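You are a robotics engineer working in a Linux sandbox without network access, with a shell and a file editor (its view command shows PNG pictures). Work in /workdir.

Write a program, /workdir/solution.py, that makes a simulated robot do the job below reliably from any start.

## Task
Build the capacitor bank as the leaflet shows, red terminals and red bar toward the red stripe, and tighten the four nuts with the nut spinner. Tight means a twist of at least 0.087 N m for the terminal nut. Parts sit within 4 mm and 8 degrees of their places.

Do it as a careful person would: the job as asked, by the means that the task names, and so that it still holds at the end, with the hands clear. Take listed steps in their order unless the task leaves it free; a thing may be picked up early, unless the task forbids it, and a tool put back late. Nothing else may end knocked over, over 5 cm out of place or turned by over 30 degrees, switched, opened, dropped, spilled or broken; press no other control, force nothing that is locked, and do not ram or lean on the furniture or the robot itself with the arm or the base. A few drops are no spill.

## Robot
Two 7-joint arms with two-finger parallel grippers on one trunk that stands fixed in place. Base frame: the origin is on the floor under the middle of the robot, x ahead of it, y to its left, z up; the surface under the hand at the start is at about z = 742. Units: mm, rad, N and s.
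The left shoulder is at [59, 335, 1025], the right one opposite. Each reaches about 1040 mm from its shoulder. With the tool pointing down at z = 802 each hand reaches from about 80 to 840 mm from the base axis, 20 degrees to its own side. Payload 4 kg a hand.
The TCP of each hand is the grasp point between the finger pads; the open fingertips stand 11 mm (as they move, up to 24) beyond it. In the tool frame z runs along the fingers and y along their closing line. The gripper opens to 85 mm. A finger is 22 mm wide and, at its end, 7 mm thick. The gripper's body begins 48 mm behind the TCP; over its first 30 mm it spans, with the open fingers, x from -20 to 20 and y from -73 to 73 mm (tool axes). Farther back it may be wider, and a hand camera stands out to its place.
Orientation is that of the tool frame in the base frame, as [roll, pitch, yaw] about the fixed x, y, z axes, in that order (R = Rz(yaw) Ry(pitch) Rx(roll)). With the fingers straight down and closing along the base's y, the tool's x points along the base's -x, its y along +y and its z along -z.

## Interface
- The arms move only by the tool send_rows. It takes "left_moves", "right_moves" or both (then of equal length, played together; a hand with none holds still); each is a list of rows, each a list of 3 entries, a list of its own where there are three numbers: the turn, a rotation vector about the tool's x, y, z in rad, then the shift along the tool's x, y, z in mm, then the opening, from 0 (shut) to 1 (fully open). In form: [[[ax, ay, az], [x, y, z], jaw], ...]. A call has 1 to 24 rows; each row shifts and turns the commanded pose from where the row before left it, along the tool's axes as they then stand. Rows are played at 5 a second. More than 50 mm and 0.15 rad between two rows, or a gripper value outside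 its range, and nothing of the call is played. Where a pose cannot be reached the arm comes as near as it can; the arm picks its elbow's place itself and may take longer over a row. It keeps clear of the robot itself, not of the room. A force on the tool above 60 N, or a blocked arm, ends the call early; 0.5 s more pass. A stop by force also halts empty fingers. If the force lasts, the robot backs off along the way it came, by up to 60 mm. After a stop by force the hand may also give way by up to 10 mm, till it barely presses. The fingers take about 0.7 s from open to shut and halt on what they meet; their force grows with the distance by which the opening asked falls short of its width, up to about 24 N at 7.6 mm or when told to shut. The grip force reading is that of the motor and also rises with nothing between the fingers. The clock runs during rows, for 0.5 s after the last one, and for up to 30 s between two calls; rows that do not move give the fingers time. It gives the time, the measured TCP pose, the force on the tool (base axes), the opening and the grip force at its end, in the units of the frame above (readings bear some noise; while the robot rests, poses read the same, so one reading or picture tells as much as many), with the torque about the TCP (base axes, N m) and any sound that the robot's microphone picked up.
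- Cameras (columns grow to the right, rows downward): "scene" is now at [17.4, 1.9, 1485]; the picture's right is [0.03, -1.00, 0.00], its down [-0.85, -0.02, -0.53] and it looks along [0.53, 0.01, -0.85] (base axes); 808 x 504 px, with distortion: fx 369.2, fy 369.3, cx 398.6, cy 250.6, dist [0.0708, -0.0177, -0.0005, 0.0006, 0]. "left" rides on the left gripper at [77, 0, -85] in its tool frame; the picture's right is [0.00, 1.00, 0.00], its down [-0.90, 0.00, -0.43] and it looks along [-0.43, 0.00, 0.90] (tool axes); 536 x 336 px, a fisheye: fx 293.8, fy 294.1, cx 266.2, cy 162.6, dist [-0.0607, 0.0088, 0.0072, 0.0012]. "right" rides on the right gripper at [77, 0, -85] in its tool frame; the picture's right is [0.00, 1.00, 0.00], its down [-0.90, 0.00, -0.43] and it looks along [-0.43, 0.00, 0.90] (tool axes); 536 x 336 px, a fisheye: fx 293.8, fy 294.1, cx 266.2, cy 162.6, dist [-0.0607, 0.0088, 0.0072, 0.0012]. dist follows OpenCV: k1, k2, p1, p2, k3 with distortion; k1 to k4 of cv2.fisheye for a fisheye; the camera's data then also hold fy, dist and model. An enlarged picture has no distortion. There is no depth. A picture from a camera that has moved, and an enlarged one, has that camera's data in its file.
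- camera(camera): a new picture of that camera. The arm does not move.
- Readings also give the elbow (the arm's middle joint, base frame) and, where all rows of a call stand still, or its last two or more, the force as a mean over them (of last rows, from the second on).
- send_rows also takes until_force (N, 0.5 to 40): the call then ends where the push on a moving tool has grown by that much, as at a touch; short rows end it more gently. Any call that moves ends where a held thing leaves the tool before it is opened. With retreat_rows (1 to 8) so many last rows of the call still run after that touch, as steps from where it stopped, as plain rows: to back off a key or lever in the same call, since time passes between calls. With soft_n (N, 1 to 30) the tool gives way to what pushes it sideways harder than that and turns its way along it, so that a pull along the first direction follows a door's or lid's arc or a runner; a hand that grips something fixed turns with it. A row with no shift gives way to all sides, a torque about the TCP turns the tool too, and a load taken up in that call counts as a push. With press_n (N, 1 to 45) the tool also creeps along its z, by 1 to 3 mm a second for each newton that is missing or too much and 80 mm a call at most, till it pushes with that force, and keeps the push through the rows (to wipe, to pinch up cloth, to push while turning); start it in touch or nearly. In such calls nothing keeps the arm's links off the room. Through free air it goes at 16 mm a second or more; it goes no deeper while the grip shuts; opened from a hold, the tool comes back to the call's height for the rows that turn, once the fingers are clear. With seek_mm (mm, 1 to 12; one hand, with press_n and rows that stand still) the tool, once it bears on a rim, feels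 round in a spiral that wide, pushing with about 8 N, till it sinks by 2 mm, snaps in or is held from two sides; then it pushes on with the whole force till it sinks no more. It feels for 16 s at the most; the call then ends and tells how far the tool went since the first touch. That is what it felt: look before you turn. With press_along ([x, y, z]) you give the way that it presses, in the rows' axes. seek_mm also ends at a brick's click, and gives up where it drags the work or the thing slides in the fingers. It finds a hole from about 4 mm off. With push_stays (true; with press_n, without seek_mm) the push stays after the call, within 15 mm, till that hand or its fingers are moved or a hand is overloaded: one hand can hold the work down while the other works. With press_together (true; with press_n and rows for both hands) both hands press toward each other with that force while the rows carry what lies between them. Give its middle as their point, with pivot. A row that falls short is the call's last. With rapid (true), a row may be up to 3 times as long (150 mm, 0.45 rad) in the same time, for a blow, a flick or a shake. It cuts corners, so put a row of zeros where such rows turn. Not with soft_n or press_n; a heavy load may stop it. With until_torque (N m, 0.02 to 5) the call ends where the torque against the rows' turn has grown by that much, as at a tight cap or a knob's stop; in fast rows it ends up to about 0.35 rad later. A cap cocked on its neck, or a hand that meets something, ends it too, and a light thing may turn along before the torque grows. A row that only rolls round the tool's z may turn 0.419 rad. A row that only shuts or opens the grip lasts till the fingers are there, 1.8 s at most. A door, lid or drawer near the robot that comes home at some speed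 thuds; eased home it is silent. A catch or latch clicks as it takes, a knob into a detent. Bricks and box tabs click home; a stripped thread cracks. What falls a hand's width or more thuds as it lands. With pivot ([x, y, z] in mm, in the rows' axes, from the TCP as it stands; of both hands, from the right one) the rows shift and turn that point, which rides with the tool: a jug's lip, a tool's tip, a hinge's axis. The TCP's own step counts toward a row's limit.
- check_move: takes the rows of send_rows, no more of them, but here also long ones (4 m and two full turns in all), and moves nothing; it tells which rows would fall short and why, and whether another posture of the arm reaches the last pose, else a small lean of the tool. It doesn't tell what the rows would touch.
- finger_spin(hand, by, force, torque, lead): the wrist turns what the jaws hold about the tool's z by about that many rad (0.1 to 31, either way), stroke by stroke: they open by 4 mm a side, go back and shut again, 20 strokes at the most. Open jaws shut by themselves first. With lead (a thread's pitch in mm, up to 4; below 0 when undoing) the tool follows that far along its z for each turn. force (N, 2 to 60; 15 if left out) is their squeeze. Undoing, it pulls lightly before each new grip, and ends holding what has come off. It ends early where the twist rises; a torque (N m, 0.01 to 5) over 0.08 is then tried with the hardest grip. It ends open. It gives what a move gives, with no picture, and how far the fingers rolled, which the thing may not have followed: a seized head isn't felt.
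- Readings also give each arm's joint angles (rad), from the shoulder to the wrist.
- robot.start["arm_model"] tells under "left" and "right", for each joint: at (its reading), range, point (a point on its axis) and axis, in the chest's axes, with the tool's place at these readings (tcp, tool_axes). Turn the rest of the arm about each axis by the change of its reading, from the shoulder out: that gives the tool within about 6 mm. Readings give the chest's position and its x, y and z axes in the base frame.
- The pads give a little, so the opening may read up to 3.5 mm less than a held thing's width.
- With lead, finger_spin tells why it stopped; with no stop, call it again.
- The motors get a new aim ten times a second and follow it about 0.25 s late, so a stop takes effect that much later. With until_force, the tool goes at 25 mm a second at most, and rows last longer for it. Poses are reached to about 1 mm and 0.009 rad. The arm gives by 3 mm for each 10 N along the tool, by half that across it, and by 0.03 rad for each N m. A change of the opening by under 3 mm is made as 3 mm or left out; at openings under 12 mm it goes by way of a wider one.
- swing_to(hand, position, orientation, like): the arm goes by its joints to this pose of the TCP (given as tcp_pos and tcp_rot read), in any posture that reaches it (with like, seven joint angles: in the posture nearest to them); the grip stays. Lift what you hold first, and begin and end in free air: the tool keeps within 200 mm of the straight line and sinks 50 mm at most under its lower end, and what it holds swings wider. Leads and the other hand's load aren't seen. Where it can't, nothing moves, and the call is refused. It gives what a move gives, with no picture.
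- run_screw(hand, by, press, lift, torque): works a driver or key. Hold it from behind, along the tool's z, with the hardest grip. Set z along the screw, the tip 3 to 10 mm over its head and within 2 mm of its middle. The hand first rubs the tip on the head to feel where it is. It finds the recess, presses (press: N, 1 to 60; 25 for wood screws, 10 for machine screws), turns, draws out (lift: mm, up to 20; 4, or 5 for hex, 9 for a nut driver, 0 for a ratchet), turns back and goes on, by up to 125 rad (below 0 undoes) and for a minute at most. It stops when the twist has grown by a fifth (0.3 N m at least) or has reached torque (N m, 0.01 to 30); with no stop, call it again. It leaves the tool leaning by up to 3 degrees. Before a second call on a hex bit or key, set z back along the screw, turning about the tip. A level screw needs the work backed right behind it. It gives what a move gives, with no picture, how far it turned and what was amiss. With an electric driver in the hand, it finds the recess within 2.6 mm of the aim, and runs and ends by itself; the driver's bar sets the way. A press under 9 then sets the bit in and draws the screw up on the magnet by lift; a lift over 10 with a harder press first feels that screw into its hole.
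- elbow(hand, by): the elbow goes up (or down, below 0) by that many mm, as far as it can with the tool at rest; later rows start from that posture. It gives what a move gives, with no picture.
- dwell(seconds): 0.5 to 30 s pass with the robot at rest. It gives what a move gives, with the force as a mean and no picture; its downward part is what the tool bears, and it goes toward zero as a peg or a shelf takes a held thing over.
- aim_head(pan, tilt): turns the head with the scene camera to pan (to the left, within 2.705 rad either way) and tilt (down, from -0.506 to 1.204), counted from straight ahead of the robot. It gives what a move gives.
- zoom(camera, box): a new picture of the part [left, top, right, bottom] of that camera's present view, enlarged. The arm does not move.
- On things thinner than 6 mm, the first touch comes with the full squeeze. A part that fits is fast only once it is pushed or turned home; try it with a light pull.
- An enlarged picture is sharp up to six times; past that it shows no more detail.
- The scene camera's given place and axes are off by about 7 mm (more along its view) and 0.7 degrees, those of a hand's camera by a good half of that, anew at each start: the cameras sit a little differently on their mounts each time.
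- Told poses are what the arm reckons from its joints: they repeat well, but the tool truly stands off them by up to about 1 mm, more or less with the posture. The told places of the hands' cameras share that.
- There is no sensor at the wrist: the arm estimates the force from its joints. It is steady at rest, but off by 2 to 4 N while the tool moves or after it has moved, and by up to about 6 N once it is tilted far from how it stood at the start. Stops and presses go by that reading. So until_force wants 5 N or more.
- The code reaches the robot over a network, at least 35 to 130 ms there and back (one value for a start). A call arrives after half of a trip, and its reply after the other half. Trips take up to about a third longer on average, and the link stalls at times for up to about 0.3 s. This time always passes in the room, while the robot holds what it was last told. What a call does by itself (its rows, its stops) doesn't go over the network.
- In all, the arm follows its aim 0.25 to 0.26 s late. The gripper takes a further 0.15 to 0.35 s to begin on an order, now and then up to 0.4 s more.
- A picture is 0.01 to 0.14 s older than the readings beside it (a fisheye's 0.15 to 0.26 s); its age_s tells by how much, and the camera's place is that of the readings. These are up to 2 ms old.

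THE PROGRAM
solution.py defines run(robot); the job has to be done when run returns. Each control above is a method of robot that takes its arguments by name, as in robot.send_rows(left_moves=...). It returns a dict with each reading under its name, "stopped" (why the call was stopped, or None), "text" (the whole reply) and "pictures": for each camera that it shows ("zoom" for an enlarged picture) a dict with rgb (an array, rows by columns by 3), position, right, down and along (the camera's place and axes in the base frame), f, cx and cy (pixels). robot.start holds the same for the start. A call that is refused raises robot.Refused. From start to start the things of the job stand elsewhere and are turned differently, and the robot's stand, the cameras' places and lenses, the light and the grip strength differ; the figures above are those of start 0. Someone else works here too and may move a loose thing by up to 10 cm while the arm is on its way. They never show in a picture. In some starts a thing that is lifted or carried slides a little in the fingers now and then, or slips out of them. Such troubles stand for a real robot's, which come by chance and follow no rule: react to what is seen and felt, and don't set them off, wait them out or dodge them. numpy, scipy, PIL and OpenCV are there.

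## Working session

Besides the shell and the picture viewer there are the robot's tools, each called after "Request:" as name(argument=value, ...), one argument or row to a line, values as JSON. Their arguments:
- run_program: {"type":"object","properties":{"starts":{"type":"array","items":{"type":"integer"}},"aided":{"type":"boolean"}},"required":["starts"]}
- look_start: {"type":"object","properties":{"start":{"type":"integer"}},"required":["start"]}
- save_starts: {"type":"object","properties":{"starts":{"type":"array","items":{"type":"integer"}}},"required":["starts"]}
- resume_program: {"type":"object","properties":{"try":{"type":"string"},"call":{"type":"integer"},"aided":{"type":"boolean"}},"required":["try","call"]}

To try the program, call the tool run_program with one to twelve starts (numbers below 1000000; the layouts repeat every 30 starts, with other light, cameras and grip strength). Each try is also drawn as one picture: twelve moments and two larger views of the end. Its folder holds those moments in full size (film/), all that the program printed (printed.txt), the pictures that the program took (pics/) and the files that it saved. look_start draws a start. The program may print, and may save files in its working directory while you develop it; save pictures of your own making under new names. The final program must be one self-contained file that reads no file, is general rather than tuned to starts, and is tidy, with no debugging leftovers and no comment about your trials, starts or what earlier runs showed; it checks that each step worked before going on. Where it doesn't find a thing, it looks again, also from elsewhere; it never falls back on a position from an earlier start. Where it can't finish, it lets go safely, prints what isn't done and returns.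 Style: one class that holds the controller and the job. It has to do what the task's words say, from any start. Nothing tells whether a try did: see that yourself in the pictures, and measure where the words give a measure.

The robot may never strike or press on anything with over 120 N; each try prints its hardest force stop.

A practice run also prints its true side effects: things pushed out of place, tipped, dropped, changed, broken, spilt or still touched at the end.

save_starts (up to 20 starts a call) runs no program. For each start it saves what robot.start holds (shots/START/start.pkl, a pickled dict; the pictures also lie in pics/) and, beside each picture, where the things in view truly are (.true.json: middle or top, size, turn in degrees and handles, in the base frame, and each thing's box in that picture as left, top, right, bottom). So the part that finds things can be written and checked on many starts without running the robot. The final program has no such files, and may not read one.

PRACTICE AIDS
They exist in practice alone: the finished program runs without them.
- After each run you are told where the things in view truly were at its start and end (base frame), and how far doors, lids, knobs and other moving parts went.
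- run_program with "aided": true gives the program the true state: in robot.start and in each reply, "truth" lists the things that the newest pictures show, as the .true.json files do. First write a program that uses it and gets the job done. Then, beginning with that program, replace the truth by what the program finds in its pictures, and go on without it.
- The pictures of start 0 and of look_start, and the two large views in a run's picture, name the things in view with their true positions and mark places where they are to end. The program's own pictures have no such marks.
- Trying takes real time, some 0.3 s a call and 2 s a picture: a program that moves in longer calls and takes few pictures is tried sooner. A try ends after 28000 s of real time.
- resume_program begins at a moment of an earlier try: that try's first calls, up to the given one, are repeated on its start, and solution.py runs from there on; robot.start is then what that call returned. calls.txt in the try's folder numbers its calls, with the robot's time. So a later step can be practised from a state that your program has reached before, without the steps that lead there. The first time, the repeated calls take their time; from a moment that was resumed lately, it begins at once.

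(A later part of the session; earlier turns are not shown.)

```bash
cd /workdir; for s in 180 182 184 185; do echo "== $s"; grep -E "stroke |MARK|>>>" runs/024_start$s/log.txt | grep -v "MARK install\|MARK start_nut" | cut -c1-330; done | head -150
```

```text
== 180
=== MARK prepare () True call 65 t 149.7 r 229
>>> Trouble: the barrier is not where it was
=== MARK straighten ('capacitor 1',) True call 471 t 742.0 r 1474
=== MARK straighten ('capacitor 2',) True call 497 t 770.1 r 1526
[561 t885 r1732] stroke nut 1 - L(-0.1 -0.1 -0.8) T(-0.3 -0.2 -1.1)-0.06 U<> idle -0.02 - plate(458,44,756|-27,0) True 
[567 t904 r1786] stroke nut 1 - L(0.1 -0.5 8.9) T(0.4 -0.8 0.6)0.13 U<> idle -0.02 - plate(458,44,756|-27,0) True 
[573 t925 r1845] stroke nut 1 - L(0.5 -0.3 0.3) T(0.4 -0.9 0.4)0.01 U<> idle -0.04 - plate(458,44,756|-27,0) True 
[579 t947 r1909] stroke nut 1 - L(-0.2 -0.7 0.6) T(0.3 -0.9 0.5)0.02 U<> idle -0.03 - plate(458,43,756|-27,0) True 
[598 t982 r1988] stroke nut 1 - L(-0.9 -0.7 7.0) T(-0.1 -1.2 5.7)0.04 idle -0.02 - plate(458,43,756|-27,0) False 
[604 t1002 r2052] stroke nut 1 - L(0.9 0.8 6.2) T(-0.1 -0.4 0.5)0.02 U<> idle -0.02 - plate(458,43,756|-27,0) True 
[633 t1042 r2180] stroke nut 1 - L(-0.2 -0.3 0.5) T(-0.3 -0.0 0.5)@0.17!0.06 0.07: 0.11: 0.18: 0.17: 0.16: 0.12: 0.14: 0.19: 0.22: 0.19: 0.22: 0.29: 0.28: U<> up9.2<-> P2.0 up1.6<-> U<> up8.5<-> P2.2 up1.7<-> U<> up11.2<-> P5.1 idle -0.02 - plate(458,43,756|-27,0) True TIGHT
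=== MARK tighten ('nut 1',) True call 634 t 1042.9 r 2182
[660 t1079 r2286] stroke nut 2 - L(0.3 -1.5 9.2) T(0.5 -1.0 8.3)-0.04 idle -0.02 - plate(459,43,756|-27,0) False 
[665 t1098 r2342] stroke nut 2 - L(-0.1 0.7 8.8) T(-0.1 0.2 7.7)0.07 idle -0.02 - plate(459,43,756|-27,0) False 
[685 t1133 r2452] stroke nut 2 - L(0.4 0.7 7.7) T(-0.1 -0.2 -1.1)0.08 U<> idle -0.02 - plate(459,43,756|-27,0) True 
[690 t1152 r2516] stroke nut 2 - L(-0.5 1.0 8.1) T(-0.6 0.2 6.9)0.00 idle -0.03 - plate(459,43,756|-27,0) False 
[695 t1170 r2577] stroke nut 2 - L(0.3 -0.9 7.4) T(0.8 -0.7 6.2)0.12 idle -0.03 - plate(459,43,756|-27,0) False 
[714 t1204 r2673] stroke nut 2 - L(0.8 -0.5 6.4) T(0.6 0.2 5.3)-0.07 idle -0.02 - plate(459,43,756|-27,0) False 
[748 t1250 r2808] stroke nut 2 - L(-0.4 0.0 5.4) T(-0.0 -0.7 0.6)@2.18!0.03 0.01: 0.10: 0.12: 0.08: T(0.1 -1.0 0.4)@3.01!0.14 0.29: 0.32: 0.22: 0.19: 0.27: 0.23: 0.28: U<> up7.9<-> P5.2 idle -0.02 - plate(459,43,756|-27,0) True TIGHT
=== MARK tighten ('nut 2',) True call 749 t 1250.6 r 2809
[776 t1294 r2918] stroke nut 3 - L(0.1 -0.4 -0.5) T(-0.2 -0.5 -1.0)-0.05 U<> idle -0.01 - plate(459,43,756|-27,0) True 
[782 t1312 r2970] stroke nut 3 - L(0.6 1.0 9.3) T(-0.3 -0.2 8.1)0.05 idle -0.01 - plate(459,43,756|-27,0) False 
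[789 t1334 r3037] stroke nut 3 - L(-0.1 -0.8 8.1) T(-0.3 -1.1 0.1)0.03 U<> idle -0.02 - plate(459,43,756|-27,0) True 
[795 t1355 r3103] stroke nut 3 - L(-0.8 -0.4 0.6) T(-0.2 -1.0 0.3)-0.06 U<> idle -0.02 - plate(459,43,756|-27,0) True 
[815 t1391 r3204] stroke nut 3 - L(-0.1 -0.3 0.3) T(-0.7 -0.4 0.3)-0.01 U<> idle -0.01 - plate(459,43,756|-27,0) True 
[821 t1411 r3268] stroke nut 3 - L(0.1 -0.2 0.4) T(-0.2 -0.5 0.3)0.00 U<> idle -0.02 - plate(459,43,756|-27,0) True 
[866 t1473 r3467] stroke nut 3 - L(0.8 0.2 5.3) T(-0.2 -0.4 0.5)@1.44!0.12 0.12: 0.08: 0.18: 0.16: 0.09: 0.21: 0.13: 0.15: 0.19: 0.17: 0.06: 0.02: 0.06: T(0.2 -1.2 0.4)@2.28!-0.04 -0.02: 0.02: 0.32: 0.33: 0.34: 0.41: 0.35: U<> up6.8<-> P1.1 up0.8<-> U<> up5.4<-> P1.1 up1.1<-> U<> up7.0<-> P1.3 up1.0<-> U<> up10.1<-> P1.0 up1.1<-
=== MARK tighten ('nut 3',) True call 867 t 1473.7 r 3469
[900 t1520 r3610] stroke nut 4 - L(0.3 0.3 9.1) T(-0.1 0.2 0.7)@0.99!0.14 0.17: 0.18: 0.05: 0.04: 0.01: T(0.5 0.7 -0.4)0.01 U<> idle -0.02 - plate(460,40,756|-28,0) True 
[907 t1540 r3680] stroke nut 4 - L(0.0 -0.4 9.1) T(1.3 0.4 0.0)0.09 U<> idle -0.02 - plate(460,40,756|-28,0) True 
[913 t1560 r3749] stroke nut 4 - L(0.5 0.8 0.2) T(1.3 0.3 0.1)0.05 U<> idle -0.02 - plate(460,40,756|-28,0) True 
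[919 t1579 r3807] stroke nut 4 - L(-0.7 0.2 7.6) T(0.3 -1.1 6.6)-0.00 idle -0.03 - plate(460,40,756|-28,0) False 
[939 t1615 r3913] stroke nut 4 - L(-0.1 0.3 6.2) T(0.1 -0.4 -0.2)-0.09 U<> idle -0.02 - plate(461,40,756|-28,0) True 
[944 t1633 r3970] stroke nut 4 - L(-1.3 0.1 6.2) T(-0.6 -1.3 5.1)-0.06 idle -0.03 - plate(461,40,756|-28,0) False 
[982 t1691 r4182] stroke nut 4 - L(-0.8 -0.0 5.2) T(0.6 0.5 0.2)@2.32!-0.06 0.08: 0.25: 0.22: 0.18: 0.18: 0.09: 0.16: 0.18: 0.23: 0.28: 0.30: 0.28: 0.29: U<> up9.0<-> P0.9 up0.9<-> U<> up8.4<-> P0.8 up1.1<-> U<> up8.3<-> P1.5 up0.6<-> U<> up6.9<-> P0.6 up0.7<-> U<> up8.1<-> P0.7 up0.6<-> idle -0.03 - plate(457,44,756|-26,0) True
=== MARK tighten ('nut 4',) True call 983 t 1692.2 r 4185
=== MARK lay_spinner_back () True call 1015 t 1751.1 r 4294
=== MARK straighten ('capacitor 1',) True call 1026 t 1772.8 r 4324
=== MARK straighten ('capacitor 2',) True call 1035 t 1780.7 r 4339
=== MARK finish () True call 1039 t 1790.5 r 4352
>>> The bank is built and its four nuts are tight.
== 182
=== MARK prepare () True call 65 t 140.6 r 232
=== MARK straighten ('capacitor 1',) True call 464 t 701.3 r 1512
=== MARK straighten ('capacitor 2',) True call 490 t 729.9 r 1562
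[552 t844 r1789] stroke nut 1 - L(0.4 -0.1 8.9) T(1.4 -0.8 -0.9)-0.02 U<> idle -0.05 - plate(399,155,756|94,0) True 
[558 t870 r1870] stroke nut 1 - L(-0.0 -0.1 0.0) T(0.2 0.2 -0.1)0.11 U<> idle -0.05 - plate(399,155,756|94,0) True 
[563 t889 r1921] stroke nut 1 - L(-0.3 0.3 8.0) T(0.8 -0.9 7.0)0.01 idle -0.04 - plate(399,155,756|94,0) False 
[568 t911 r1984] stroke nut 1 - L(0.7 -0.1 7.0) T(1.3 -0.9 6.0)0.01 idle -0.05 - plate(400,155,756|94,0) False 
[588 t949 r2073] stroke nut 1 - L(-0.2 -0.1 6.1) T(1.2 -0.9 4.7)0.07 idle -0.04 - plate(400,155,756|94,0) False 
[612 t989 r2190] stroke nut 1 - L(-0.1 -1.2 4.7) T(-0.1 -1.6 4.0)@5.45!0.09 0.04: 0.10: 0.04: -0.09: idle -0.05 - plate(400,155,756|94,0) False 
[641 t1029 r2306] stroke nut 1 - L(-0.8 0.1 3.4) T(0.5 -0.8 -1.3)@1.13!0.01 0.14: 0.27: 0.21: 0.18: 0.18: 0.25: 0.31: U<> up8.8<-> P4.4 idle -0.07 - plate(400,155,756|94,0) True TIGHT
=== MARK tighten ('nut 1',) True call 642 t 1030.2 r 2308
[670 t1071 r2436] stroke nut 2 842/-90 L(0.4 -0.1 8.7) T(1.5 -0.7 -0.8)0.04 U<-12> idle -0.07 842/-12 plate(400,155,756|94,0) True 
[676 t1092 r2514] stroke nut 2 842/-12 L(0.8 0.3 8.9) T(0.8 -1.3 7.8)-0.06 idle -0.07 841/36 plate(400,155,756|94,0) False 
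[683 t1114 r2596] stroke nut 2 841/36 L(-0.7 -0.5 7.7) T(-0.2 -0.0 -0.5)0.17 U<108> idle -0.08 840/108 plate(400,155,756|94,0) True 
[689 t1134 r2667] stroke nut 2 840/108 L(0.9 -0.6 7.2) T(1.4 -0.4 6.5)-0.09 idle -0.08 839/156 plate(400,155,756|94,0) False 
[709 t1171 r2788] stroke nut 2 839/156 L(0.1 -0.9 7.0) T(0.4 -0.9 5.9)-0.00 idle -0.07 838/-155 plate(400,155,756|94,0) False 
[731 t1213 r2914] stroke nut 2 838/-155 L(-0.2 -0.3 6.1) T(0.7 0.4 0.7)0.02 U<-70> idle -0.08 837/-71 plate(400,155,756|94,0) True 
[744 t1244 r3006] stroke nut 2 837/-71 L(0.5 -1.0 5.5) T(0.8 -1.1 5.0)@3.87!0.21 0.23:-82 0.17:-83 0.09:-83 -0.02:-83 0.10:-84 T(-0.8 -1.0 4.8)0.09 idle -0.07 837/-86 plate(400,155,756|94,0) False 
[757 t1275 r3099] stroke nut 2 837/-86 L(-0.4 -0.5 5.3) T(1.8 -0.7 4.8)@3.10!0.12 0.13:-87 0.13:-87 0.12:-88 0.04:-88 0.01:-88 T(-0.4 -1.0 4.8)0.05 idle -0.07 837/-89 plate(400,155,756|94,0) False 
[787 t1318 r3217] stroke nut 2 837/-89 L(-0.4 0.7 4.6) T(1.5 0.3 0.9)@1.72!0.24 0.23:-163 0.35:-163 0.27:-164 0.31:-166 0.49:-168 0.43:-169 0.51:-172 U<-172> up10.3<837/-172> P4.9 idle -0.07 837/-171 plate(400,155,756|93,0) True TIGHT
=== MARK tighten ('nut 2',) True call 788 t 1318.8 r 3219
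[815 t1358 r3330] stroke nut 3 842/-90 L(0.2 1.1 8.8) T(0.9 0.0 7.2)0.01 idle -0.07 842/-32 plate(400,155,756|93,0) False 
[822 t1384 r3401] stroke nut 3 842/-32 L(0.0 -0.8 8.5) T(1.0 -1.2 7.3)-0.10 idle -0.07 841/20 plate(400,155,756|93,0) False 
[843 t1422 r3497] stroke nut 3 841/20 L(0.2 0.4 7.2) T(0.4 -0.0 6.3)0.06 idle -0.06 840/69 plate(400,155,756|93,0) False 
[869 t1465 r3625] stroke nut 3 840/69 L(-0.2 -1.3 6.6) T(0.9 -0.0 6.1)@3.71!0.19 0.09:-134 0.07:-136 0.00:-138 0.00:-140 T(0.5 -1.3 5.8)-0.08 idle -0.06 839/128 plate(400,155,756|93,0) False 
[890 t1504 r3749] stroke nut 3 839/128 L(0.1 0.1 5.3) T(0.4 -0.4 4.2)-0.06 idle -0.06 838/176 plate(401,155,756|93,0) False 
[912 t1544 r3881] stroke nut 3 838/176 L(1.3 -0.2 5.2) T(1.2 -0.4 -0.3)0.17 U<-131> idle -0.06 837/-130 plate(401,155,756|93,0) True 
[931 t1575 r3981] stroke nut 3 837/-130 L(0.6 -0.2 4.7) T(0.7 -0.8 3.1)@0.45!-0.01 0.23:-149 0.10:-152 0.12:-154 0.24:-156 0.27:-158 0.22:-161 0.23:-163 0.25:-166 0.17:-168 0.29:-169 U<-165> up8.9<846/-165> P3.5 idle -0.06 837/-164 plate(401,156,756|94,0) False TIGHT
=== MARK tighten ('nut 3',) True call 932 t 1575.7 r 3983
[959 t1614 r4106] stroke nut 4 842/-90 L(-0.6 -0.8 9.2) T(-0.6 -0.9 7.8)0.04 idle -0.06 842/-27 plate(401,156,756|94,0) False 
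[966 t1639 r4178] stroke nut 4 842/-27 L(-0.8 -0.2 8.1) T(-0.8 -1.4 7.1)-0.15 idle -0.07 841/25 plate(401,156,756|94,0) False 
[997 t1689 r4337] stroke nut 4 841/25 L(0.6 0.1 7.4) T(0.2 -0.0 6.4)@2.64!0.06 0.08:-125 0.03:-127 -0.05:-128 -0.10:-129 T(0.1 -0.1 -0.2)@3.64!-0.05 -0.03:-170 0.00:-172 0.05:-174 0.02:-176 T(0.2 -0.6 -0.4)-0.02 U<101> idle -0.07 840/101 plate(401,156,756|94,0) True 
[1016 t1727 r4465] stroke nut 4 840/101 L(0.1 -0.5 0.2) T(-0.2 -0.4 0.3)@2.56!0.05 0.09:-48 0.06:-50 0.13:-52 0.11:-54 T(0.0 -0.4 0.1)@5.47!-0.03 0.05:149 0.22:146 0.03:144 0.11:142 0.09:140 -0.05:137 U<149> idle -0.07 839/149 plate(402,156,756|94,0) True 
[1023 t1757 r4563] stroke nut 4 839/149 L(-1.0 0.0 6.3) T(-0.9 -0.8 4.9)0.05 idle -0.07 838/-162 plate(402,156,756|94,0) False 
[1035 t1789 r4676] stroke nut 4 838/-162 L(-0.0 0.2 5.2) T(1.0 -0.2 0.1)@5.25!0.04 -0.07:-82 -0.05:-82 0.04:-83 0.00:-85 U<-76> idle -0.07 837/-75 plate(402,156,756|94,0) True 
[1065 t1831 r4796] stroke nut 4 837/-75 L(-0.6 0.1 4.4) T(0.4 -0.3 3.8)@1.38!0.05 0.30:-153 0.30:-155 0.21:-157 0.14:-160 0.20:-162 0.23:-164 0.21:-166 U<-163> up10.6<837/-163> P4.5 idle -0.07 837/-163 plate(401,154,756|95,0) False TIGHT
=== MARK tighten ('nut 4',) True call 1066 t 1831.7 r 4798
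=== MARK lay_spinner_back () True call 1100 t 1899.8 r 4914
=== MARK straighten ('capacitor 1',) True call 1109 t 1911.4 r 4932
=== MARK straighten ('capacitor 2',) True call 1118 t 1918.9 r 4944
=== MARK finish () True call 1122 t 1926.5 r 4952
>>> The bank is built and its four nuts are tight.
== 184
=== MARK prepare () True call 65 t 152.3 r 236
=== MARK straighten ('capacitor 1',) True call 465 t 755.1 r 1490
=== MARK straighten ('capacitor 2',) True call 496 t 790.5 r 1550
[561 t912 r1752] stroke nut 1 843/-81 L(0.6 0.7 9.5) T(0.1 -0.0 8.3)-0.07 idle 0.04 842/-32 plate(447,252,756|-111,0) False 
[568 t932 r1808] stroke nut 1 842/-32 L(-0.6 -1.3 8.8) T(0.8 -1.0 -0.7)0.09 U<30> idle 0.05 841/30 plate(447,252,756|-111,0) True 
[574 t952 r1860] stroke nut 1 841/30 L(0.2 0.8 8.4) T(-0.1 -0.0 7.6)0.03 idle 0.06 840/77 plate(447,252,756|-111,0) False 
[580 t973 r1914] stroke nut 1 840/77 L(1.1 0.0 7.6) T(1.0 0.2 6.8)-0.08 idle 0.05 839/126 plate(447,252,756|-111,0) False 
[600 t1010 r2002] stroke nut 1 839/125 L(0.1 0.4 6.9) T(-0.8 -0.7 5.2)-0.00 idle 0.07 838/177 plate(447,252,756|-111,0) False 
[621 t1050 r2108] stroke nut 1 838/177 L(0.7 0.0 6.2) T(-0.3 -0.5 4.3)-0.22 idle 0.04 838/-131 plate(447,252,756|-111,0) False 
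[656 t1108 r2270] stroke nut 1 838/-131 L(-0.6 -0.7 4.7) T(4.2 -0.7 1.9)@4.58!-0.01 0.38:22 0.57:21 0.57:20 0.56:18 0.52:15 0.57:13 0.52:11 U<11> up10.7<837/11> P1.6 up1.3<838/12> U<14> up10.9<837/14> P4.4 idle 0.03 837/14 plate(447,251,756|-112,0) True TIGHT
=== MARK tighten ('nut 1',) True call 657 t 1109.2 r 2272
[689 t1164 r2424] stroke nut 2 842/152 L(0.7 0.0 9.6) T(-0.2 -1.3 8.3)@4.40!0.11 0.12:-98 0.06:-100 0.09:-103 0.10:-106 T(0.0 -0.1 7.3)0.01 idle 0.01 842/-159 plate(447,251,756|-111,0) False 
[696 t1190 r2503] stroke nut 2 842/-159 L(-0.8 -0.6 8.6) T(0.4 -4.8 7.4)0.14 idle 0.02 841/-55 plate(447,251,756|-111,0) False 
[718 t1233 r2625] stroke nut 2 841/-55 L(-0.2 -1.1 7.8) T(0.3 -0.1 -0.8)-0.09 U<24> idle 0.01 840/25 plate(447,251,756|-111,0) True 
[726 t1263 r2722] stroke nut 2 840/25 L(-0.6 0.8 7.1) T(-1.2 -0.1 0.1)0.02 U<86> idle 0.01 839/86 plate(447,251,756|-111,0) True 
[742 t1294 r2809] stroke nut 2 839/86 L(0.1 1.3 7.0) T(0.6 -0.2 0.4)@1.43!0.23 0.28:4 0.29:2 0.24:0 0.21:-2 0.14:-4 0.23:-7 0.26:-9 U<5> up9.2<839/5> P6.6 idle 0.01 839/5 plate(447,251,756|-111,0) True TIGHT
=== MARK tighten ('nut 2',) True call 743 t 1294.7 r 2811
[770 t1339 r2928] stroke nut 3 842/153 L(0.4 0.9 9.4) T(-0.3 0.0 7.2)0.19 idle 0.02 842/-158 plate(447,251,756|-111,0) False 
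[800 t1389 r3089] stroke nut 3 842/-158 L(-0.2 0.2 6.5) T(0.5 -1.4 -0.2)@3.80!0.09 0.07:-13 0.06:-15 0.13:-17 0.12:-19 T(-0.7 -0.8 -0.3)@4.84!0.16 0.19:-71 0.23:-73 0.30:-75 0.23:-77 0.15:-80 0.05:-82 0.15:-84 0.16:-87 0.13:-89 0.11:-91 0.12:-93 0.19:-95 0.19:-98 0.10:-100 0.08:-102 0.12:-104 0.08:-106 U<-95> idle 0.02 841/-94 p
[808 t1418 r3169] stroke nut 3 841/-94 L(0.1 -0.2 8.1) T(-0.6 -0.6 -0.0)-0.08 U<-33> idle 0.02 840/-32 plate(448,251,756|-112,0) True 
[816 t1446 r3255] stroke nut 3 840/-32 L(-1.1 0.9 0.3) T(-0.9 0.0 0.1)-0.04 U<28> idle 0.02 839/29 plate(448,251,756|-112,0) True 
[838 t1487 r3360] stroke nut 3 839/29 L(0.6 0.6 6.3) T(-0.9 0.0 0.2)0.11 U<89> idle 0.02 838/89 plate(448,251,756|-112,0) True 
[846 t1515 r3448] stroke nut 3 838/89 L(-0.1 0.3 0.2) T(0.6 -0.3 0.0)0.15 U<146> idle 0.02 837/146 plate(448,251,756|-111,0) True 
[862 t1549 r3557] stroke nut 3 837/146 L(0.4 0.1 4.8) T(-0.3 1.1 0.2)@2.10!-0.04 0.11:90 0.24:89 0.24:87 0.32:85 0.35:82 0.30:80 0.28:78 U<86> up9.5<837/86> P4.7 idle 0.03 837/85 plate(447,251,756|-111,0) True TIGHT
=== MARK tighten ('nut 3',) True call 863 t 1550.0 r 3559
[895 t1598 r3709] stroke nut 4 842/158 L(-0.0 0.8 9.7) T(1.3 -0.8 8.6)@3.10!0.10 0.10:-12 0.06:-14 0.03:-16 0.05:-19 T(-0.6 -0.7 7.6)0.03 idle 0.03 842/-146 plate(447,251,756|-111,0) False 
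[911 t1635 r3844] stroke nut 4 842/-146 L(-0.6 0.3 0.1) T(1.3 -0.1 0.0)@3.01!0.07 0.11:39 0.14:37 0.10:35 0.19:33 0.16:31 -0.02:28 -0.03:26 T(-0.0 -1.3 -0.1)0.10 U<-85> idle 0.03 841/-84 plate(447,251,756|-111,0) True 
[923 t1666 r3943] stroke nut 4 841/-84 L(-1.1 0.4 8.3) T(2.0 -0.0 7.5)@3.42!0.05 -0.05:96 -0.13:96 -0.06:94 -0.02:93 T(2.1 -2.1 7.3)-0.02 idle 0.03 840/-3 plate(447,251,756|-111,0) False 
[930 t1695 r4035] stroke nut 4 840/-3 L(-0.0 -0.7 6.9) T(0.3 -0.5 5.8)-0.05 idle 0.03 839/58 plate(447,251,756|-111,0) False 
[951 t1735 r4144] stroke nut 4 839/58 L(-0.4 -0.5 5.9) T(-0.1 -0.7 4.7)0.15 idle 0.03 838/117 plate(447,251,756|-111,0) False 
[972 t1775 r4265] stroke nut 4 838/117 L(-0.5 0.3 5.0) T(-0.1 -0.2 3.7)0.16 idle 0.03 837/172 plate(447,251,756|-111,0) False 
[1011 t1835 r4459] stroke nut 4 837/172 L(-0.4 0.0 4.1) T(-0.5 -0.2 0.1)@1.89!0.11 0.08:105 0.20:105 0.33:103 0.23:101 0.21:98 0.17:96 0.19:94 0.28:92 U<100> up8.6<845/100> P1.6 up0.8<837/100> U<107> up7.5<844/108> P1.5 up0.8<837/107> U<115> up11.3<848/115> P3.8 idle 0.03 837/115 plate(449,251,756|-109,0) True TIGHT
=== MARK tighten ('nut 4',) True call 1012 t 1836.2 r 4461
=== MARK lay_spinner_back () True call 1047 t 1897.6 r 4583
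=== MARK straighten ('capacitor 1',) True call 1058 t 1924.5 r 4625
=== MARK straighten ('capacitor 2',) True call 1067 t 1933.5 r 4641
=== MARK finish () True call 1071 t 1948.3 r 4658
>>> The bank is built and its four nuts are tight.
== 185
=== MARK prepare () True call 65 t 152.7 r 251
>>> Trouble: the blue bar is not where it was
=== MARK straighten ('capacitor 1',) True call 474 t 786.9 r 1637
=== MARK straighten ('capacitor 2',) True call 500 t 815.4 r 1683
[566 t941 r1909] stroke nut 1 - L(0.8 -0.2 9.0) T(0.3 0.3 7.9)-0.07 idle 0.03 - plate(401,-86,756|-76,0) False 
[572 t960 r1962] stroke nut 1 - L(-1.1 0.5 8.2) T(-0.7 -0.6 7.0)-0.06 idle 0.00 - plate(401,-86,756|-76,0) False 
[592 t996 r2047] stroke nut 1 - L(0.7 -0.1 5.3) T(0.1 -0.6 4.0)0.14 idle 0.00 - plate(401,-86,756|-76,0) False 
[611 t1030 r2136] stroke nut 1 - L(-0.9 0.7 4.3) T(-1.0 0.0 3.3)-0.06 idle 0.02 - plate(401,-86,756|-76,0) False 
[631 t1065 r2244] stroke nut 1 - L(-0.6 0.4 3.5) T(-0.0 0.0 2.3)0.02 U<> idle 0.02 - plate(401,-86,756|-76,0) True 
[637 t1085 r2310] stroke nut 1 - L(0.7 -0.2 2.6) T(-0.2 -0.6 1.9)0.06 U<> idle 0.02 - plate(401,-86,756|-76,0) True 
[652 t1116 r2417] stroke nut 1 - L(0.9 -0.0 1.8) T(1.5 -0.2 -2.7)@3.97!0.11 0.20: 0.30: 0.33: 0.31: 0.33: 0.16: 0.28: U<> up8.0<-> P4.9 idle 0.02 - plate(401,-86,756|-76,0) True TIGHT
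=== MARK tighten ('nut 1',) True call 653 t 1116.8 r 2419
[679 t1162 r2561] stroke nut 2 - L(-0.0 -0.8 8.9) T(0.5 -1.1 8.1)-0.06 idle 0.03 - plate(401,-86,756|-76,0) False 
[684 t1181 r2624] stroke nut 2 - L(-0.9 0.3 8.3) T(0.3 -1.0 7.2)0.08 idle 0.03 - plate(401,-86,756|-76,0) False 
[704 t1216 r2737] stroke nut 2 - L(0.7 -0.1 -0.5) T(0.1 -0.4 -0.8)-0.04 U<> idle 0.03 - plate(401,-87,756|-76,0) True 
[709 t1234 r2798] stroke nut 2 - L(-0.7 -0.8 7.6) T(0.2 -1.4 6.5)0.01 idle 0.04 - plate(401,-87,756|-76,0) False 
[714 t1253 r2857] stroke nut 2 - L(0.8 0.7 6.5) T(0.4 0.2 5.5)0.01 idle 0.03 - plate(401,-87,756|-76,0) False 
[734 t1289 r2961] stroke nut 2 - L(0.2 0.5 5.6) T(0.8 0.1 0.1)0.14 U<> idle 0.04 - plate(402,-87,756|-76,0) True 
[762 t1333 r3104] stroke nut 2 - L(0.2 -0.1 5.0) T(0.9 0.3 0.2)@2.44!-0.02 -0.02: 0.09: 0.30: 0.12: 0.31: 0.38: 0.22: 0.21: U<> up4.0<-> P0.4 up0.3<-> U<> up2.6<-> P0.5 up0.6<-> U<> up3.0<-> P0.6 up0.6<-> U<> up6.6<-> P4.8 idle 0.04 - plate(402,-88,756|-76,0) True TIGHT
=== MARK tighten ('nut 2',) True call 763 t 1334.5 r 3106
[790 t1376 r3222] stroke nut 3 842/36 L(-0.1 0.5 9.0) T(0.1 -0.4 8.0)0.00 idle 0.04 842/83 plate(402,-88,756|-76,0) False 
[796 t1396 r3282] stroke nut 3 842/83 L(-1.5 0.3 8.1) T(-0.9 -0.9 7.1)-0.06 idle 0.03 841/130 plate(402,-88,756|-76,0) False 
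[815 t1429 r3374] stroke nut 3 841/130 L(0.2 -0.4 7.5) T(1.2 -0.0 6.3)0.09 idle 0.03 840/-177 plate(402,-88,756|-76,0) False 
[835 t1468 r3475] stroke nut 3 840/-177 L(-1.0 0.4 6.7) T(-0.7 -0.0 5.5)-0.10 idle 0.03 839/-127 plate(402,-89,756|-76,0) False 
[856 t1506 r3580] stroke nut 3 839/-127 L(-0.6 -0.6 5.7) T(0.3 -0.3 4.7)-0.04 idle 0.04 838/-78 plate(402,-89,756|-76,0) False 
```

```bash
cd /workdir && for s in 180 182 183 184 185 186 188 189 190 191; do echo "== $s"; grep -E "stroke .*TIGHT" runs/024_start$s/log.txt | sed -E 's/^\[([0-9]+) t[0-9]+ r[0-9]+\] stroke nut/[\1]/; s/.*T\(([^)]*)\)(@[0-9.]+![-0-9.]+( [-0-9.]+:[-0-9]*)+ U)/T(\1)\2/; s/plate\([0-9]+,[-0-9]+,756//; s/ True TIGHT//; s/idle//' | cut -c1-420; done
```

```text
== 180
T(-0.3 -0.0 0.5)@0.17!0.06 0.07: 0.11: 0.18: 0.17: 0.16: 0.12: 0.14: 0.19: 0.22: 0.19: 0.22: 0.29: 0.28: U<> up9.2<-> P2.0 up1.6<-> U<> up8.5<-> P2.2 up1.7<-> U<> up11.2<-> P5.1  -0.02 - |-27,0)
T(0.1 -1.0 0.4)@3.01!0.14 0.29: 0.32: 0.22: 0.19: 0.27: 0.23: 0.28: U<> up7.9<-> P5.2  -0.02 - |-27,0)
T(0.2 -1.2 0.4)@2.28!-0.04 -0.02: 0.02: 0.32: 0.33: 0.34: 0.41: 0.35: U<> up6.8<-> P1.1 up0.8<-> U<> up5.4<-> P1.1 up1.1<-> U<> up7.0<-> P1.3 up1.0<-> U<> up10.1<-> P1.0 up1.1<-> U<> up5.2<-> P5.3  -0.02 - |-28,0)
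T(0.6 0.5 0.2)@2.32!-0.06 0.08: 0.25: 0.22: 0.18: 0.18: 0.09: 0.16: 0.18: 0.23: 0.28: 0.30: 0.28: 0.29: U<> up9.0<-> P0.9 up0.9<-> U<> up8.4<-> P0.8 up1.1<-> U<> up8.3<-> P1.5 up0.6<-> U<> up6.9<-> P0.6 up0.7<-> U<> up8.1<-> P0.7 up0.6<->  -0.03 - |-26,0)
== 182
T(0.5 -0.8 -1.3)@1.13!0.01 0.14: 0.27: 0.21: 0.18: 0.18: 0.25: 0.31: U<> up8.8<-> P4.4  -0.07 - |94,0)
T(1.5 0.3 0.9)@1.72!0.24 0.23:-163 0.35:-163 0.27:-164 0.31:-166 0.49:-168 0.43:-169 0.51:-172 U<-172> up10.3<837/-172> P4.9  -0.07 837/-171 |93,0)
T(0.7 -0.8 3.1)@0.45!-0.01 0.23:-149 0.10:-152 0.12:-154 0.24:-156 0.27:-158 0.22:-161 0.23:-163 0.25:-166 0.17:-168 0.29:-169 U<-165> up8.9<846/-165> P3.5  -0.06 837/-164 |94,0) False TIGHT
T(0.4 -0.3 3.8)@1.38!0.05 0.30:-153 0.30:-155 0.21:-157 0.14:-160 0.20:-162 0.23:-164 0.21:-166 U<-163> up10.6<837/-163> P4.5  -0.07 837/-163 |95,0) False TIGHT
== 183
T(-2.2 -1.7 -2.3)@1.48!0.03 0.07:154 0.21:153 0.29:151 0.21:149 0.20:147 0.18:144 0.35:142 0.48:140 U<140> up10.4<837/141> P7.9  0.13 837/141 |159,0)
T(0.2 0.3 0.1)@3.52!-0.19 0.25:152 0.23:150 0.33:149 0.37:147 0.33:144 0.13:142 0.16:140 U<141> up6.0<843/141> P0.6 up0.6<837/141> U<149> up5.7<842/149> P0.1 up0.2<838/148> U<157> up5.7<842/156> P0.5 up0.5<838/156> U<156> up6.9<837/155> P4.9  0.14 837/155 |159,0)
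T(0.1 0.0 0.0)@1.76!0.02 0.14:-167 0.07:-167 0.35:-169 0.17:-170 0.22:-172 0.48:-175 0.47:-177 U<-174> up7.4<845/-174> P-0.1 up0.0<837/-174> U<-167> up4.6<842/-167> P0.0 up-0.1<837/-167> U<-159> up6.0<843/-159> P0.4 up0.1<837/-159> U<-163> up6.4<844/-163> P0.2 up0.0<837/-163> U<-147> up6.3<843/-147> P0.1 up0.0<837/-147>  0.13 856/-147 |161,0)
== 184
T(4.2 -0.7 1.9)@4.58!-0.01 0.38:22 0.57:21 0.57:20 0.56:18 0.52:15 0.57:13 0.52:11 U<11> up10.7<837/11> P1.6 up1.3<838/12> U<14> up10.9<837/14> P4.4  0.03 837/14 |-112,0)
T(0.6 -0.2 0.4)@1.43!0.23 0.28:4 0.29:2 0.24:0 0.21:-2 0.14:-4 0.23:-7 0.26:-9 U<5> up9.2<839/5> P6.6  0.01 839/5 |-111,0)
T(-0.3 1.1 0.2)@2.10!-0.04 0.11:90 0.24:89 0.24:87 0.32:85 0.35:82 0.30:80 0.28:78 U<86> up9.5<837/86> P4.7  0.03 837/85 |-111,0)
T(-0.5 -0.2 0.1)@1.89!0.11 0.08:105 0.20:105 0.33:103 0.23:101 0.21:98 0.17:96 0.19:94 0.28:92 U<100> up8.6<845/100> P1.6 up0.8<837/100> U<107> up7.5<844/108> P1.5 up0.8<837/107> U<115> up11.3<848/115> P3.8  0.03 837/115 |-109,0)
== 185
T(1.5 -0.2 -2.7)@3.97!0.11 0.20: 0.30: 0.33: 0.31: 0.33: 0.16: 0.28: U<> up8.0<-> P4.9  0.02 - |-76,0)
T(0.9 0.3 0.2)@2.44!-0.02 -0.02: 0.09: 0.30: 0.12: 0.31: 0.38: 0.22: 0.21: U<> up4.0<-> P0.4 up0.3<-> U<> up2.6<-> P0.5 up0.6<-> U<> up3.0<-> P0.6 up0.6<-> U<> up6.6<-> P4.8  0.04 - |-76,0)
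T(0.7 0.3 0.4)@1.35!0.02 0.04:-4 0.14:-4 0.19:-7 0.17:-8 0.34:-10 0.30:-12 0.24:-15 0.27:-17 U<-13> up5.8<843/-13> P0.4 up0.4<837/-13> U<-5> up6.4<843/-5> P0.5 up0.2<837/-5> U<2> up5.0<842/3> P0.4 up0.3<837/3> U<-2> up4.3<841/-3> P0.2 up0.0<837/-3> U<15> up4.1<841/15> P0.1 up0.2<837/15>  0.04 855/16 |-74,0)
T(-0.2 -0.5 -0.1)@5.24!0.04 0.26:18 0.21:16 0.15:14 0.15:12 0.20:10 0.26:7 0.20:5 0.21:3 0.25:1 0.25:-2 0.13:-4 0.25:-6 U<-2> up6.4<844/-2> P0.3 up0.3<837/-2> U<6> up6.3<844/5> P0.3 up0.2<837/5> U<14> up7.1<844/14> P0.3 up0.2<837/14> U<10> up5.4<843/9> P0.1 up0.1<837/9> U<27> up7.8<837/27> P5.0  0.05 837/27 |-74,0)
== 186
T(-0.3 -2.2 0.4)@4.70!0.02 0.12:108 0.15:106 0.29:104 0.23:102 0.20:100 0.36:98 0.26:96 U<96> up8.1<837/96> P4.8  0.10 837/96 |-179,0)
T(-0.4 0.3 0.3)@1.10!0.04 0.17:120 0.19:117 0.18:115 0.24:113 0.21:112 0.25:109 0.24:107 0.27:105 U<106> up9.1<845/106> P1.1 up0.5<838/105> U<113> up7.6<844/113> P0.8 up0.7<838/113> U<121> up6.8<843/121> P1.1 up0.9<838/121> U<119> up8.4<837/119> P8.3  0.09 837/119 |-177,0)
T(0.1 0.7 0.3)@2.62!-0.01 0.11:92 0.31:90 0.27:88 0.21:87 0.27:85 0.30:82 0.38:80 U<83> up8.2<845/83> P0.1 up0.2<837/83> U<90> up6.3<843/90> P0.4 up0.2<837/90> U<97> up6.9<844/98> P0.3 up0.3<837/97> U<92> up7.1<844/92> P0.5 up0.4<837/93> U<110> up7.7<845/110> P0.2 up0.5<837/110>  0.09 837/110 |-172,0)
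T(1.3 0.3 -0.0)@3.40!-0.02 0.09:109 0.15:107 0.30:104 0.24:102 0.22:100 0.24:98 0.21:95 0.27:93 U<97> up6.1<843/97> P0.1 up0.3<837/97> U<105> up5.9<843/105> P0.2 up0.2<837/105> U<113> up6.3<843/113> P0.4 up0.1<837/113> U<109> up6.3<843/109> P0.2 up0.2<837/109> U<126> up6.4<843/126> P0.2 up0.1<837/126>  0.08 854/126 |-170,0)
== 188
T(-0.2 -0.1 1.8)@1.94!0.03 0.30:-75 0.24:-77 0.17:-79 0.24:-80 0.25:-83 0.22:-85 0.17:-87 U<-87> up11.2<837/-87> P6.4  0.15 837/-87 |23,0)
T(1.1 -0.6 4.9)@2.29!-0.12 -0.06: 0.24: 0.30: 0.34: 0.39: 0.31: 0.33: U<> up13.9<-> P9.4  0.15 - |22,0) False TIGHT
T(0.4 -0.6 4.2)@1.05!0.03 0.26: 0.30: 0.22: 0.30: 0.32: 0.38: 0.38: U<> up8.7<-> P2.1 up1.9<-> U<> up8.8<-> P3.1 up3.1<-> U<> up8.8<-> P2.4 up2.2<-> U<> up7.9<-> P1.9 up1.7<-> U<> up8.1<-> P6.0  0.16 - |23,0)
T(1.0 0.5 2.7)@0.66!-0.06 0.10: 0.22: 0.27: 0.33: 0.39: 0.33: 0.19: U<> up10.6<-> P5.2  0.16 - |24,0) False TIGHT
== 189
T(0.1 -1.0 1.2)@0.81!-0.02 0.26:56 0.29:53 0.28:52 0.30:50 0.30:47 0.14:46 0.20:44 U<45> up7.7<845/45> P0.4 up0.5<837/45> U<53> up6.5<843/53> P0.8 up0.7<838/53> U<61> up8.7<837/62> P4.5  -0.27 837/61 |-92,0)
T(-1.1 -0.8 0.1)@1.04!0.12 0.11:43 0.37:42 0.18:40 0.36:38 0.39:36 0.17:34 0.20:32 U<32> up7.1<837/33> P4.4  -0.29 837/33 |-92,0)
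T(0.1 -1.5 0.3)@4.54!0.07 0.47:-12 0.40:-15 0.22:-17 0.42:-18 0.26:-20 0.19:-22 0.52:-25 U<-22> up7.7<845/-23> P0.9 up0.4<837/-23> U<-17> up7.0<844/-17> P0.3 up0.1<837/-17> U<-9> up6.4<843/-10> P0.3 up0.2<837/-10> U<-13> up4.8<842/-12> P0.3 up0.2<837/-12> U<3> up4.7<842/3> P0.2 up0.0<837/3>  -0.33 854/3 |66,0)
== 190
T(-0.6 -0.8 -0.4)@5.25!0.01 0.24:-143 0.31:-145 0.31:-148 0.31:-150 0.36:-152 0.29:-153 0.30:-156 U<-156> up8.0<845/-156> P3.7  0.10 837/-155 |91,0)
T(0.9 0.0 0.3)@2.06!0.04 0.34:-143 0.31:-144 0.30:-146 0.37:-148 0.40:-151 0.37:-152 0.43:-154 U<-153> up9.9<846/-153> P7.8  0.10 837/-154 |91,0)
T(-0.0 0.1 0.1)@0.19!0.18 0.17:-99 0.14:-99 0.20:-99 0.20:-101 0.22:-103 0.27:-105 0.24:-108 0.23:-110 0.29:-112 U<-107> up8.4<845/-108> P6.0  0.12 837/-108 |93,0)
T(-0.4 -0.1 0.0)@1.86!0.00 0.01:-142 0.05:-142 0.14:-142 0.22:-144 0.18:-146 0.23:-148 0.26:-151 0.27:-153 0.33:-155 U<-152> up8.0<845/-152> P4.9  0.14 837/-152 |95,0)
== 191
T(1.1 0.0 0.2)@3.00!-0.18 0.23:59 0.29:58 0.05:56 0.09:54 0.20:51 0.17:49 0.16:47 0.23:46 0.21:43 0.20:41 0.28:39 0.13:37 0.31:35 0.20:33 U<33> up9.1<837/33> P4.9  -0.11 837/33 |-94,0)
T(-1.0 0.2 0.1)@0.48!0.01 0.03:17 0.07:16 0.29:15 0.38:14 0.33:12 0.24:11 0.34:8 U<9> up9.5<837/8> P4.9  -0.12 837/9 |-95,0)
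T(-0.7 0.4 0.2)@4.97!-0.13 -0.03:58 0.07:57 0.42:55 0.31:53 0.23:50 0.21:48 0.25:46 0.18:44 U<48> up9.5<847/48> P4.1  -0.12 837/48 |-94,0)
T(-0.1 -0.2 0.3)@5.17!0.08 0.06:54 0.25:53 0.16:51 0.23:49 0.25:46 0.10:44 0.25:42 0.24:40 0.29:37 U<42> up6.7<843/42> P1.5 up1.4<837/42> U<50> up8.5<844/49> P3.9 up4.8<840/49> U<56> up12.1<837/57> P7.1  -0.13 837/57 |-91,0)
```

```bash
cd /workdir && cat dev/x11.py; ls runs | tail -30 | tr '\n' ' '; wc runs/023_start161/log.txt runs/022*/log.txt; grep -v "fit \|check_hold\|sees" runs/023_start161/log.txt | cut -c1-200 | tail -70
```

```text
def run(robot):
    global LIMIT
    b=begin(robot,('021_start161',465));LIMIT=real()-T0+1300;h='left';nut='nut 1'
    def raw(rows,**o): b.call('send_rows',left_moves=[[list(map(float,a)),list(map(float,s)),0.] for a,s in rows],**o)
    Z=(0,0,0)
    try:
        log('replay took',real()-T0)
        b.take_spinner();b.feel_length(h)
        b.sees(h,rolled(h,b.things[nut][:3,3],WOUND_ROLL,b.tip(h)),[nut]);b.check_hold(h);tip=b.tip(h)
        start=rolled(h,np.r_[b.things[nut][:2,3],b.stud(nut)[2,3]+4],WOUND_ROLL,tip);b.travel(h,start)
        def say(tag):
            z=place(inv(start),place(b.tool(h),tip))-tip;r=b.readings
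            log(f'[{SPY.n} t{SPY.t:.0f} r{real()-T0:.0f}] {tag}: tip {z[:2]} rim {b.rim_height(h):.1f}',P6(inv(start)@b.tool(h)),'F',r[h+'_force'],'T',r[h+'_wrist_torque'],tnut(b,nut),said(r)[1:] if r.get('stopped') else '')
        for k in(15,8,3): b.move(h,lifted(start,k));b.note_idle_twist(h)
        for a in(0,.35,.7):
            S=start@frame(tip,(0,0,a))@frame(-tip);b.move(h,lifted(S,1));b.approach(h,lifted(S,-13),5,2);say(f'landed {a}');raw([(Z,Z)]*3,press_n=8);say('pressed')
            if b.rim_height(h)<3: break
            b.move(h,lifted(S,1))
        raw([(Z,(0,2,0))]*2+[(Z,Z)],press_n=11);say('shifted 4 under press')
        b.call('dwell',seconds=.5);say('dwell')
        raw([(Z,Z)]*2,press_n=11);say('pressed again')
        raw([(Z,(0,0,-4))]*4);say('lifted 16')
        for off in(0,1.5,2.5,4):
            G=S@frame((0,off,0));b.move(h,lifted(G,1));b.move(h,lifted(G,0));say(f'over {off}');raw([(Z,Z)]*6,press_n=6);say('pressed down');raw([(Z,(0,0,-4))]*3)
        b.move(h,lifted(start,20))
        b.tighten(nut);log(tr())
        b.tighten('nut 2');log(tr())
    except BaseException as e: log(traceback.format_exc()[-300:]);print('EXC',repr(e))
020_start43 020_start61 020_start92 020_start94 021_start150 021_start151 021_start152 021_start153 021_start154 021_start155 021_start156 021_start157 021_start158 021_start159 021_start160 021_start161 022_start161 023_start161 024_start180 024_start181 024_start182 024_start183 024_start184 024_start185 024_start186 024_start187 024_start188 024_start189 024_start190 024_start191    84  1451  8561 runs/023_start161/log.txt
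  162  2967 19811 runs/022_start161/log.txt
  246  4418 28372 total
replay took 1.7299999999959255
   [469] candidates spinner at [ 536. -200.]: 1.00(535,-203,755|15) 0.61(449,-221,755|-168) spinner(555,-195,757|17,0)
[469 t736 r12] sight left spinner [ 536.  -200.   755.3] -> True
[469 t736 r12] plan spinner -> [0.36, <right (0.0 0.0 13.5 | 180.0 0.0 0.0) -> (366.6 -326.2 1030.0 | -180.0 0.0 -100.0)>]
[480 t768 r71] approach right (536.4 -201.3 768.8 | 180.0 2.2 16.1) -> -0.56 F [-0.2, 0.6, 1.6] w 49.9
[482 t770 r76] grip right 0 -> 27.10 F [-0.8, 0.9, 0.9] w 27.1
[485 t772 r86] pick spinner <right (0.0 0.0 13.5 | 180.0 0.0 0.0) -> (366.6 -326.2 1030.0 | -180.0 0.0 -100.0)> -> None
[494 t800 r162] approach left (412.7 -66.2 1079.0 | 180.0 -0.3 -10.1) -> 0.68 F [-0.5, 0.1, -0.1] w 55.9
[499 t805 r172] grip left 0 -> 28.80 F [-1.1, -0.3, -0.5] w 28.8
[500 t806 r175] grip right 56 -> 56.40 F [-2.0, 0.6, -2.6] w 56.4
[501 t808 r178] hand_over left grasp (412.7 -66.2 1079.0 | 180.0 -0.3 -10.1) -> None
[504 t814 r192] take_spinner -> left
[512 t828 r229] approach left (462.5 -17.2 1026.8 | 180.0 0.0 119.1) 6 3 -> 16.91 F [-1.7, 0.4, 1.3] w 28.8
   [513] lengthen 1.8 -> [  1.46  -2.14 185.09]
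[528 t844 r274] approach left (469.5 14.4 1018.8 | 180.0 0.0 122.3) 5 2 -> 10.20 F [-0.5, 0.2, -0.4] w 28.8
[528 t844 r274] landed 0: tip [-0.67  0.31] rim 9.2 (-0.3 -0.5 2.8 | -0.3 -0.1 -0.1) F [-0.5, 0.2, -0.4] T [0.02, 0.09, 0.01] 842/-3 []
[529 t845 r278] pressed: tip [-0.75  0.07] rim 9.0 (-0.4 -0.6 3.0 | -0.2 -0.1 -0.1) F [-1.2, 0.9, 8.9] T [0.13, 0.29, 0.02] 842/-3 
[532 t849 r291] approach left (469.5 13.6 1018.8 | 180.0 0.0 102.2) 5 2 -> 0.50 F [-0.8, 1.6, 0.7] w 28.8
[532 t849 r291] landed 0.35: tip [-0.19 -0.34] rim -0.5 (-0.6 -0.4 12.5 | 0.1 -0.1 19.9) F [-0.8, 1.6, 0.7] T [-0.27, -0.01, 0.09] 842/-6 
[533 t850 r296] pressed: tip [-0.33 -0.31] rim -0.5 (-0.8 -0.4 12.5 | 0.1 -0.1 19.9) F [-1.5, 2.4, 8.2] T [-0.19, 0.16, 0.06] 842/-6 
[534 t851 r301] shifted 4 under press: tip [-0.53 -0.29] rim -0.6 (-1.7 1.7 12.6 | 0.8 -0.1 20.1) F [-3.6, 2.6, 11.1] T [-0.19, 0.51, 0.01] 842/-7 
[535 t852 r305] dwell: tip [-0.48  0.03] rim -0.6 (-1.8 1.8 12.6 | 0.7 -0.1 20.0) F [-3.7, 2.6, 11.0] T [-0.2, 0.51, 0.01] 842/-7 
[536 t853 r308] pressed again: tip [-0.48  0.03] rim -0.6 (-1.8 1.8 12.6 | 0.7 -0.1 20.0) F [-3.7, 2.6, 11.0] T [-0.21, 0.5, 0.01] 842/-7 
[537 t854 r312] lifted 16: tip [-0.63  2.86] rim 9.5 (-2.1 3.4 2.5 | 0.4 0.1 20.0) F [-1.8, 1.9, 0.9] T [-0.39, -0.04, -0.12] 843/-8 
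[539 t856 r316] over 0: tip [ 0.3  -0.39] rim 11.0 (-0.3 -1.1 1.0 | -0.1 0.0 20.0) F [-2.0, 1.8, 0.5] T [-0.22, -0.19, -0.01] 842/-8 
[540 t858 r321] pressed down: tip [ 0.11 -0.23] rim -0.6 (-0.9 -0.9 12.6 | -0.0 0.1 20.0) F [-3.1, 2.4, 3.3] T [-0.21, 0.09, 0.0] 842/-8 
[543 t861 r329] over 1.5: tip [-0.85  1.25] rim 11.5 (-1.4 0.5 0.5 | -0.1 0.0 20.0) F [-0.2, 0.3, -0.4] T [-0.04, 0.16, 0.01] 842/-8 
[544 t862 r334] pressed down: tip [-0.29  1.49] rim 9.1 (-0.9 0.8 2.9 | -0.1 0.0 20.0) F [-0.7, 0.9, 5.0] T [-0.04, 0.25, -0.01] 842/-8 
[547 t865 r342] over 2.5: tip [-1.39  2.68] rim 12.2 (-2.0 1.9 -0.2 | -0.1 0.0 20.0) F [-0.9, 0.9, 0.6] T [0.0, 0.2, 0.16] 842/-8 
[548 t867 r347] pressed down: tip [-0.68  1.85] rim 9.0 (-1.3 1.3 3.0 | -0.0 0.0 20.0) F [-1.2, 1.9, 6.3] T [-0.06, 0.48, 0.11] 842/-8 
[551 t870 r356] over 4: tip [-1.88  4.03] rim 12.7 (-2.5 3.3 -0.7 | -0.1 0.0 20.2) F [-0.5, 0.8, -1.4] T [-0.32, 0.04, -0.01] 842/-8 
[552 t872 r362] pressed down: tip [-2.06  3.92] rim 9.1 (-2.6 3.2 2.9 | -0.1 0.0 20.0) F [-0.7, 1.1, 6.0] T [-0.02, 0.34, -0.19] 842/-8 
[554 t874 r369] take_spinner -> left
[562 t883 r398] approach left (461.8 -17.5 1028.6 | 180.0 0.0 119.1) 6 3 -> 15.09 F [-0.4, 3.2, 1.4] w 28.8
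   [563] lengthen -0.0 -> [  1.32  -1.41 185.09]
   [580] lengthen -0.6 -> [  1.27  -1.63 184.49]
[582 t911 r509] stroke nut 1 842/-8 L(-0.2 -0.7 9.2) T(0.1 -0.6 -0.6)-0.01 U-0.03 idle -0.02 842/75 plate(476,-17,756|-94,0) True 
[588 t930 r591] stroke nut 1 842/8 L(-0.3 1.4 9.7) T(0.8 -0.7 9.0)-0.03 idle -0.04 842/54 plate(476,-17,756|-94,0) False 
[594 t949 r664] stroke nut 1 842/-25 L(0.7 0.4 9.6) T(0.0 0.0 8.8)0.20 idle -0.03 841/22 plate(476,-17,756|-94,0) False 
[614 t983 r769] stroke nut 1 842/-72 L(0.0 -0.0 9.6) T(0.4 -0.1 8.5)0.02 idle -0.03 841/-24 plate(476,-17,756|-94,0) False 
[634 t1017 r890] stroke nut 1 841/11 L(0.1 0.0 0.0) T(0.1 -0.2 0.1)0.13 U-0.09 idle -0.04 841/76 plate(476,-18,756|-94,0) True 
[640 t1044 r1018] stroke nut 1 841/79 L(-0.0 0.3 -0.1) T(0.5 0.0 0.1)0.23 U-0.06 idle -0.04 840/135 plate(476,-18,756|-94,0) True 
   [645] lengthen -0.1 -> [  2.75  -0.09 184.39]
[647 t1065 r1112] stroke nut 1 840/135 L(-0.6 -0.1 7.1) T(0.3 -0.1 -0.1)0.01 U0.02 idle -0.05 839/-164 plate(476,-18,756|-94,0) True 
[653 t1087 r1222] stroke nut 1 839/-164 L(-0.6 -0.7 6.4) T(-0.1 -1.2 5.5)0.17 idle -0.04 838/-116 plate(476,-18,756|-94,0) False 
[671 t1119 r1324] stroke nut 1 838/-116 L(-0.0 -0.4 5.5) T(-0.5 -0.0 0.3)@4.90!-0.08 idle -0.03 837/-28 plate(476,-18,756|-94,0) None 
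rguments)
                    ~~~~~~~~~~~~~~~~~~~~~~~~~~~~^^^^^^^^^^^^^
  File "solution.py", line 1564, in g
    if real()-T0>LIMIT: raise SystemError('real-time limit of the trial')
                        ^^^^^^^^^^^^^^^^^^^^^^^^^^^^^^^^^^^^^^^^^^^^^^^^^
SystemError: real-time limit of the trial

>>> EXC SystemError('real-time limit of the trial')
```

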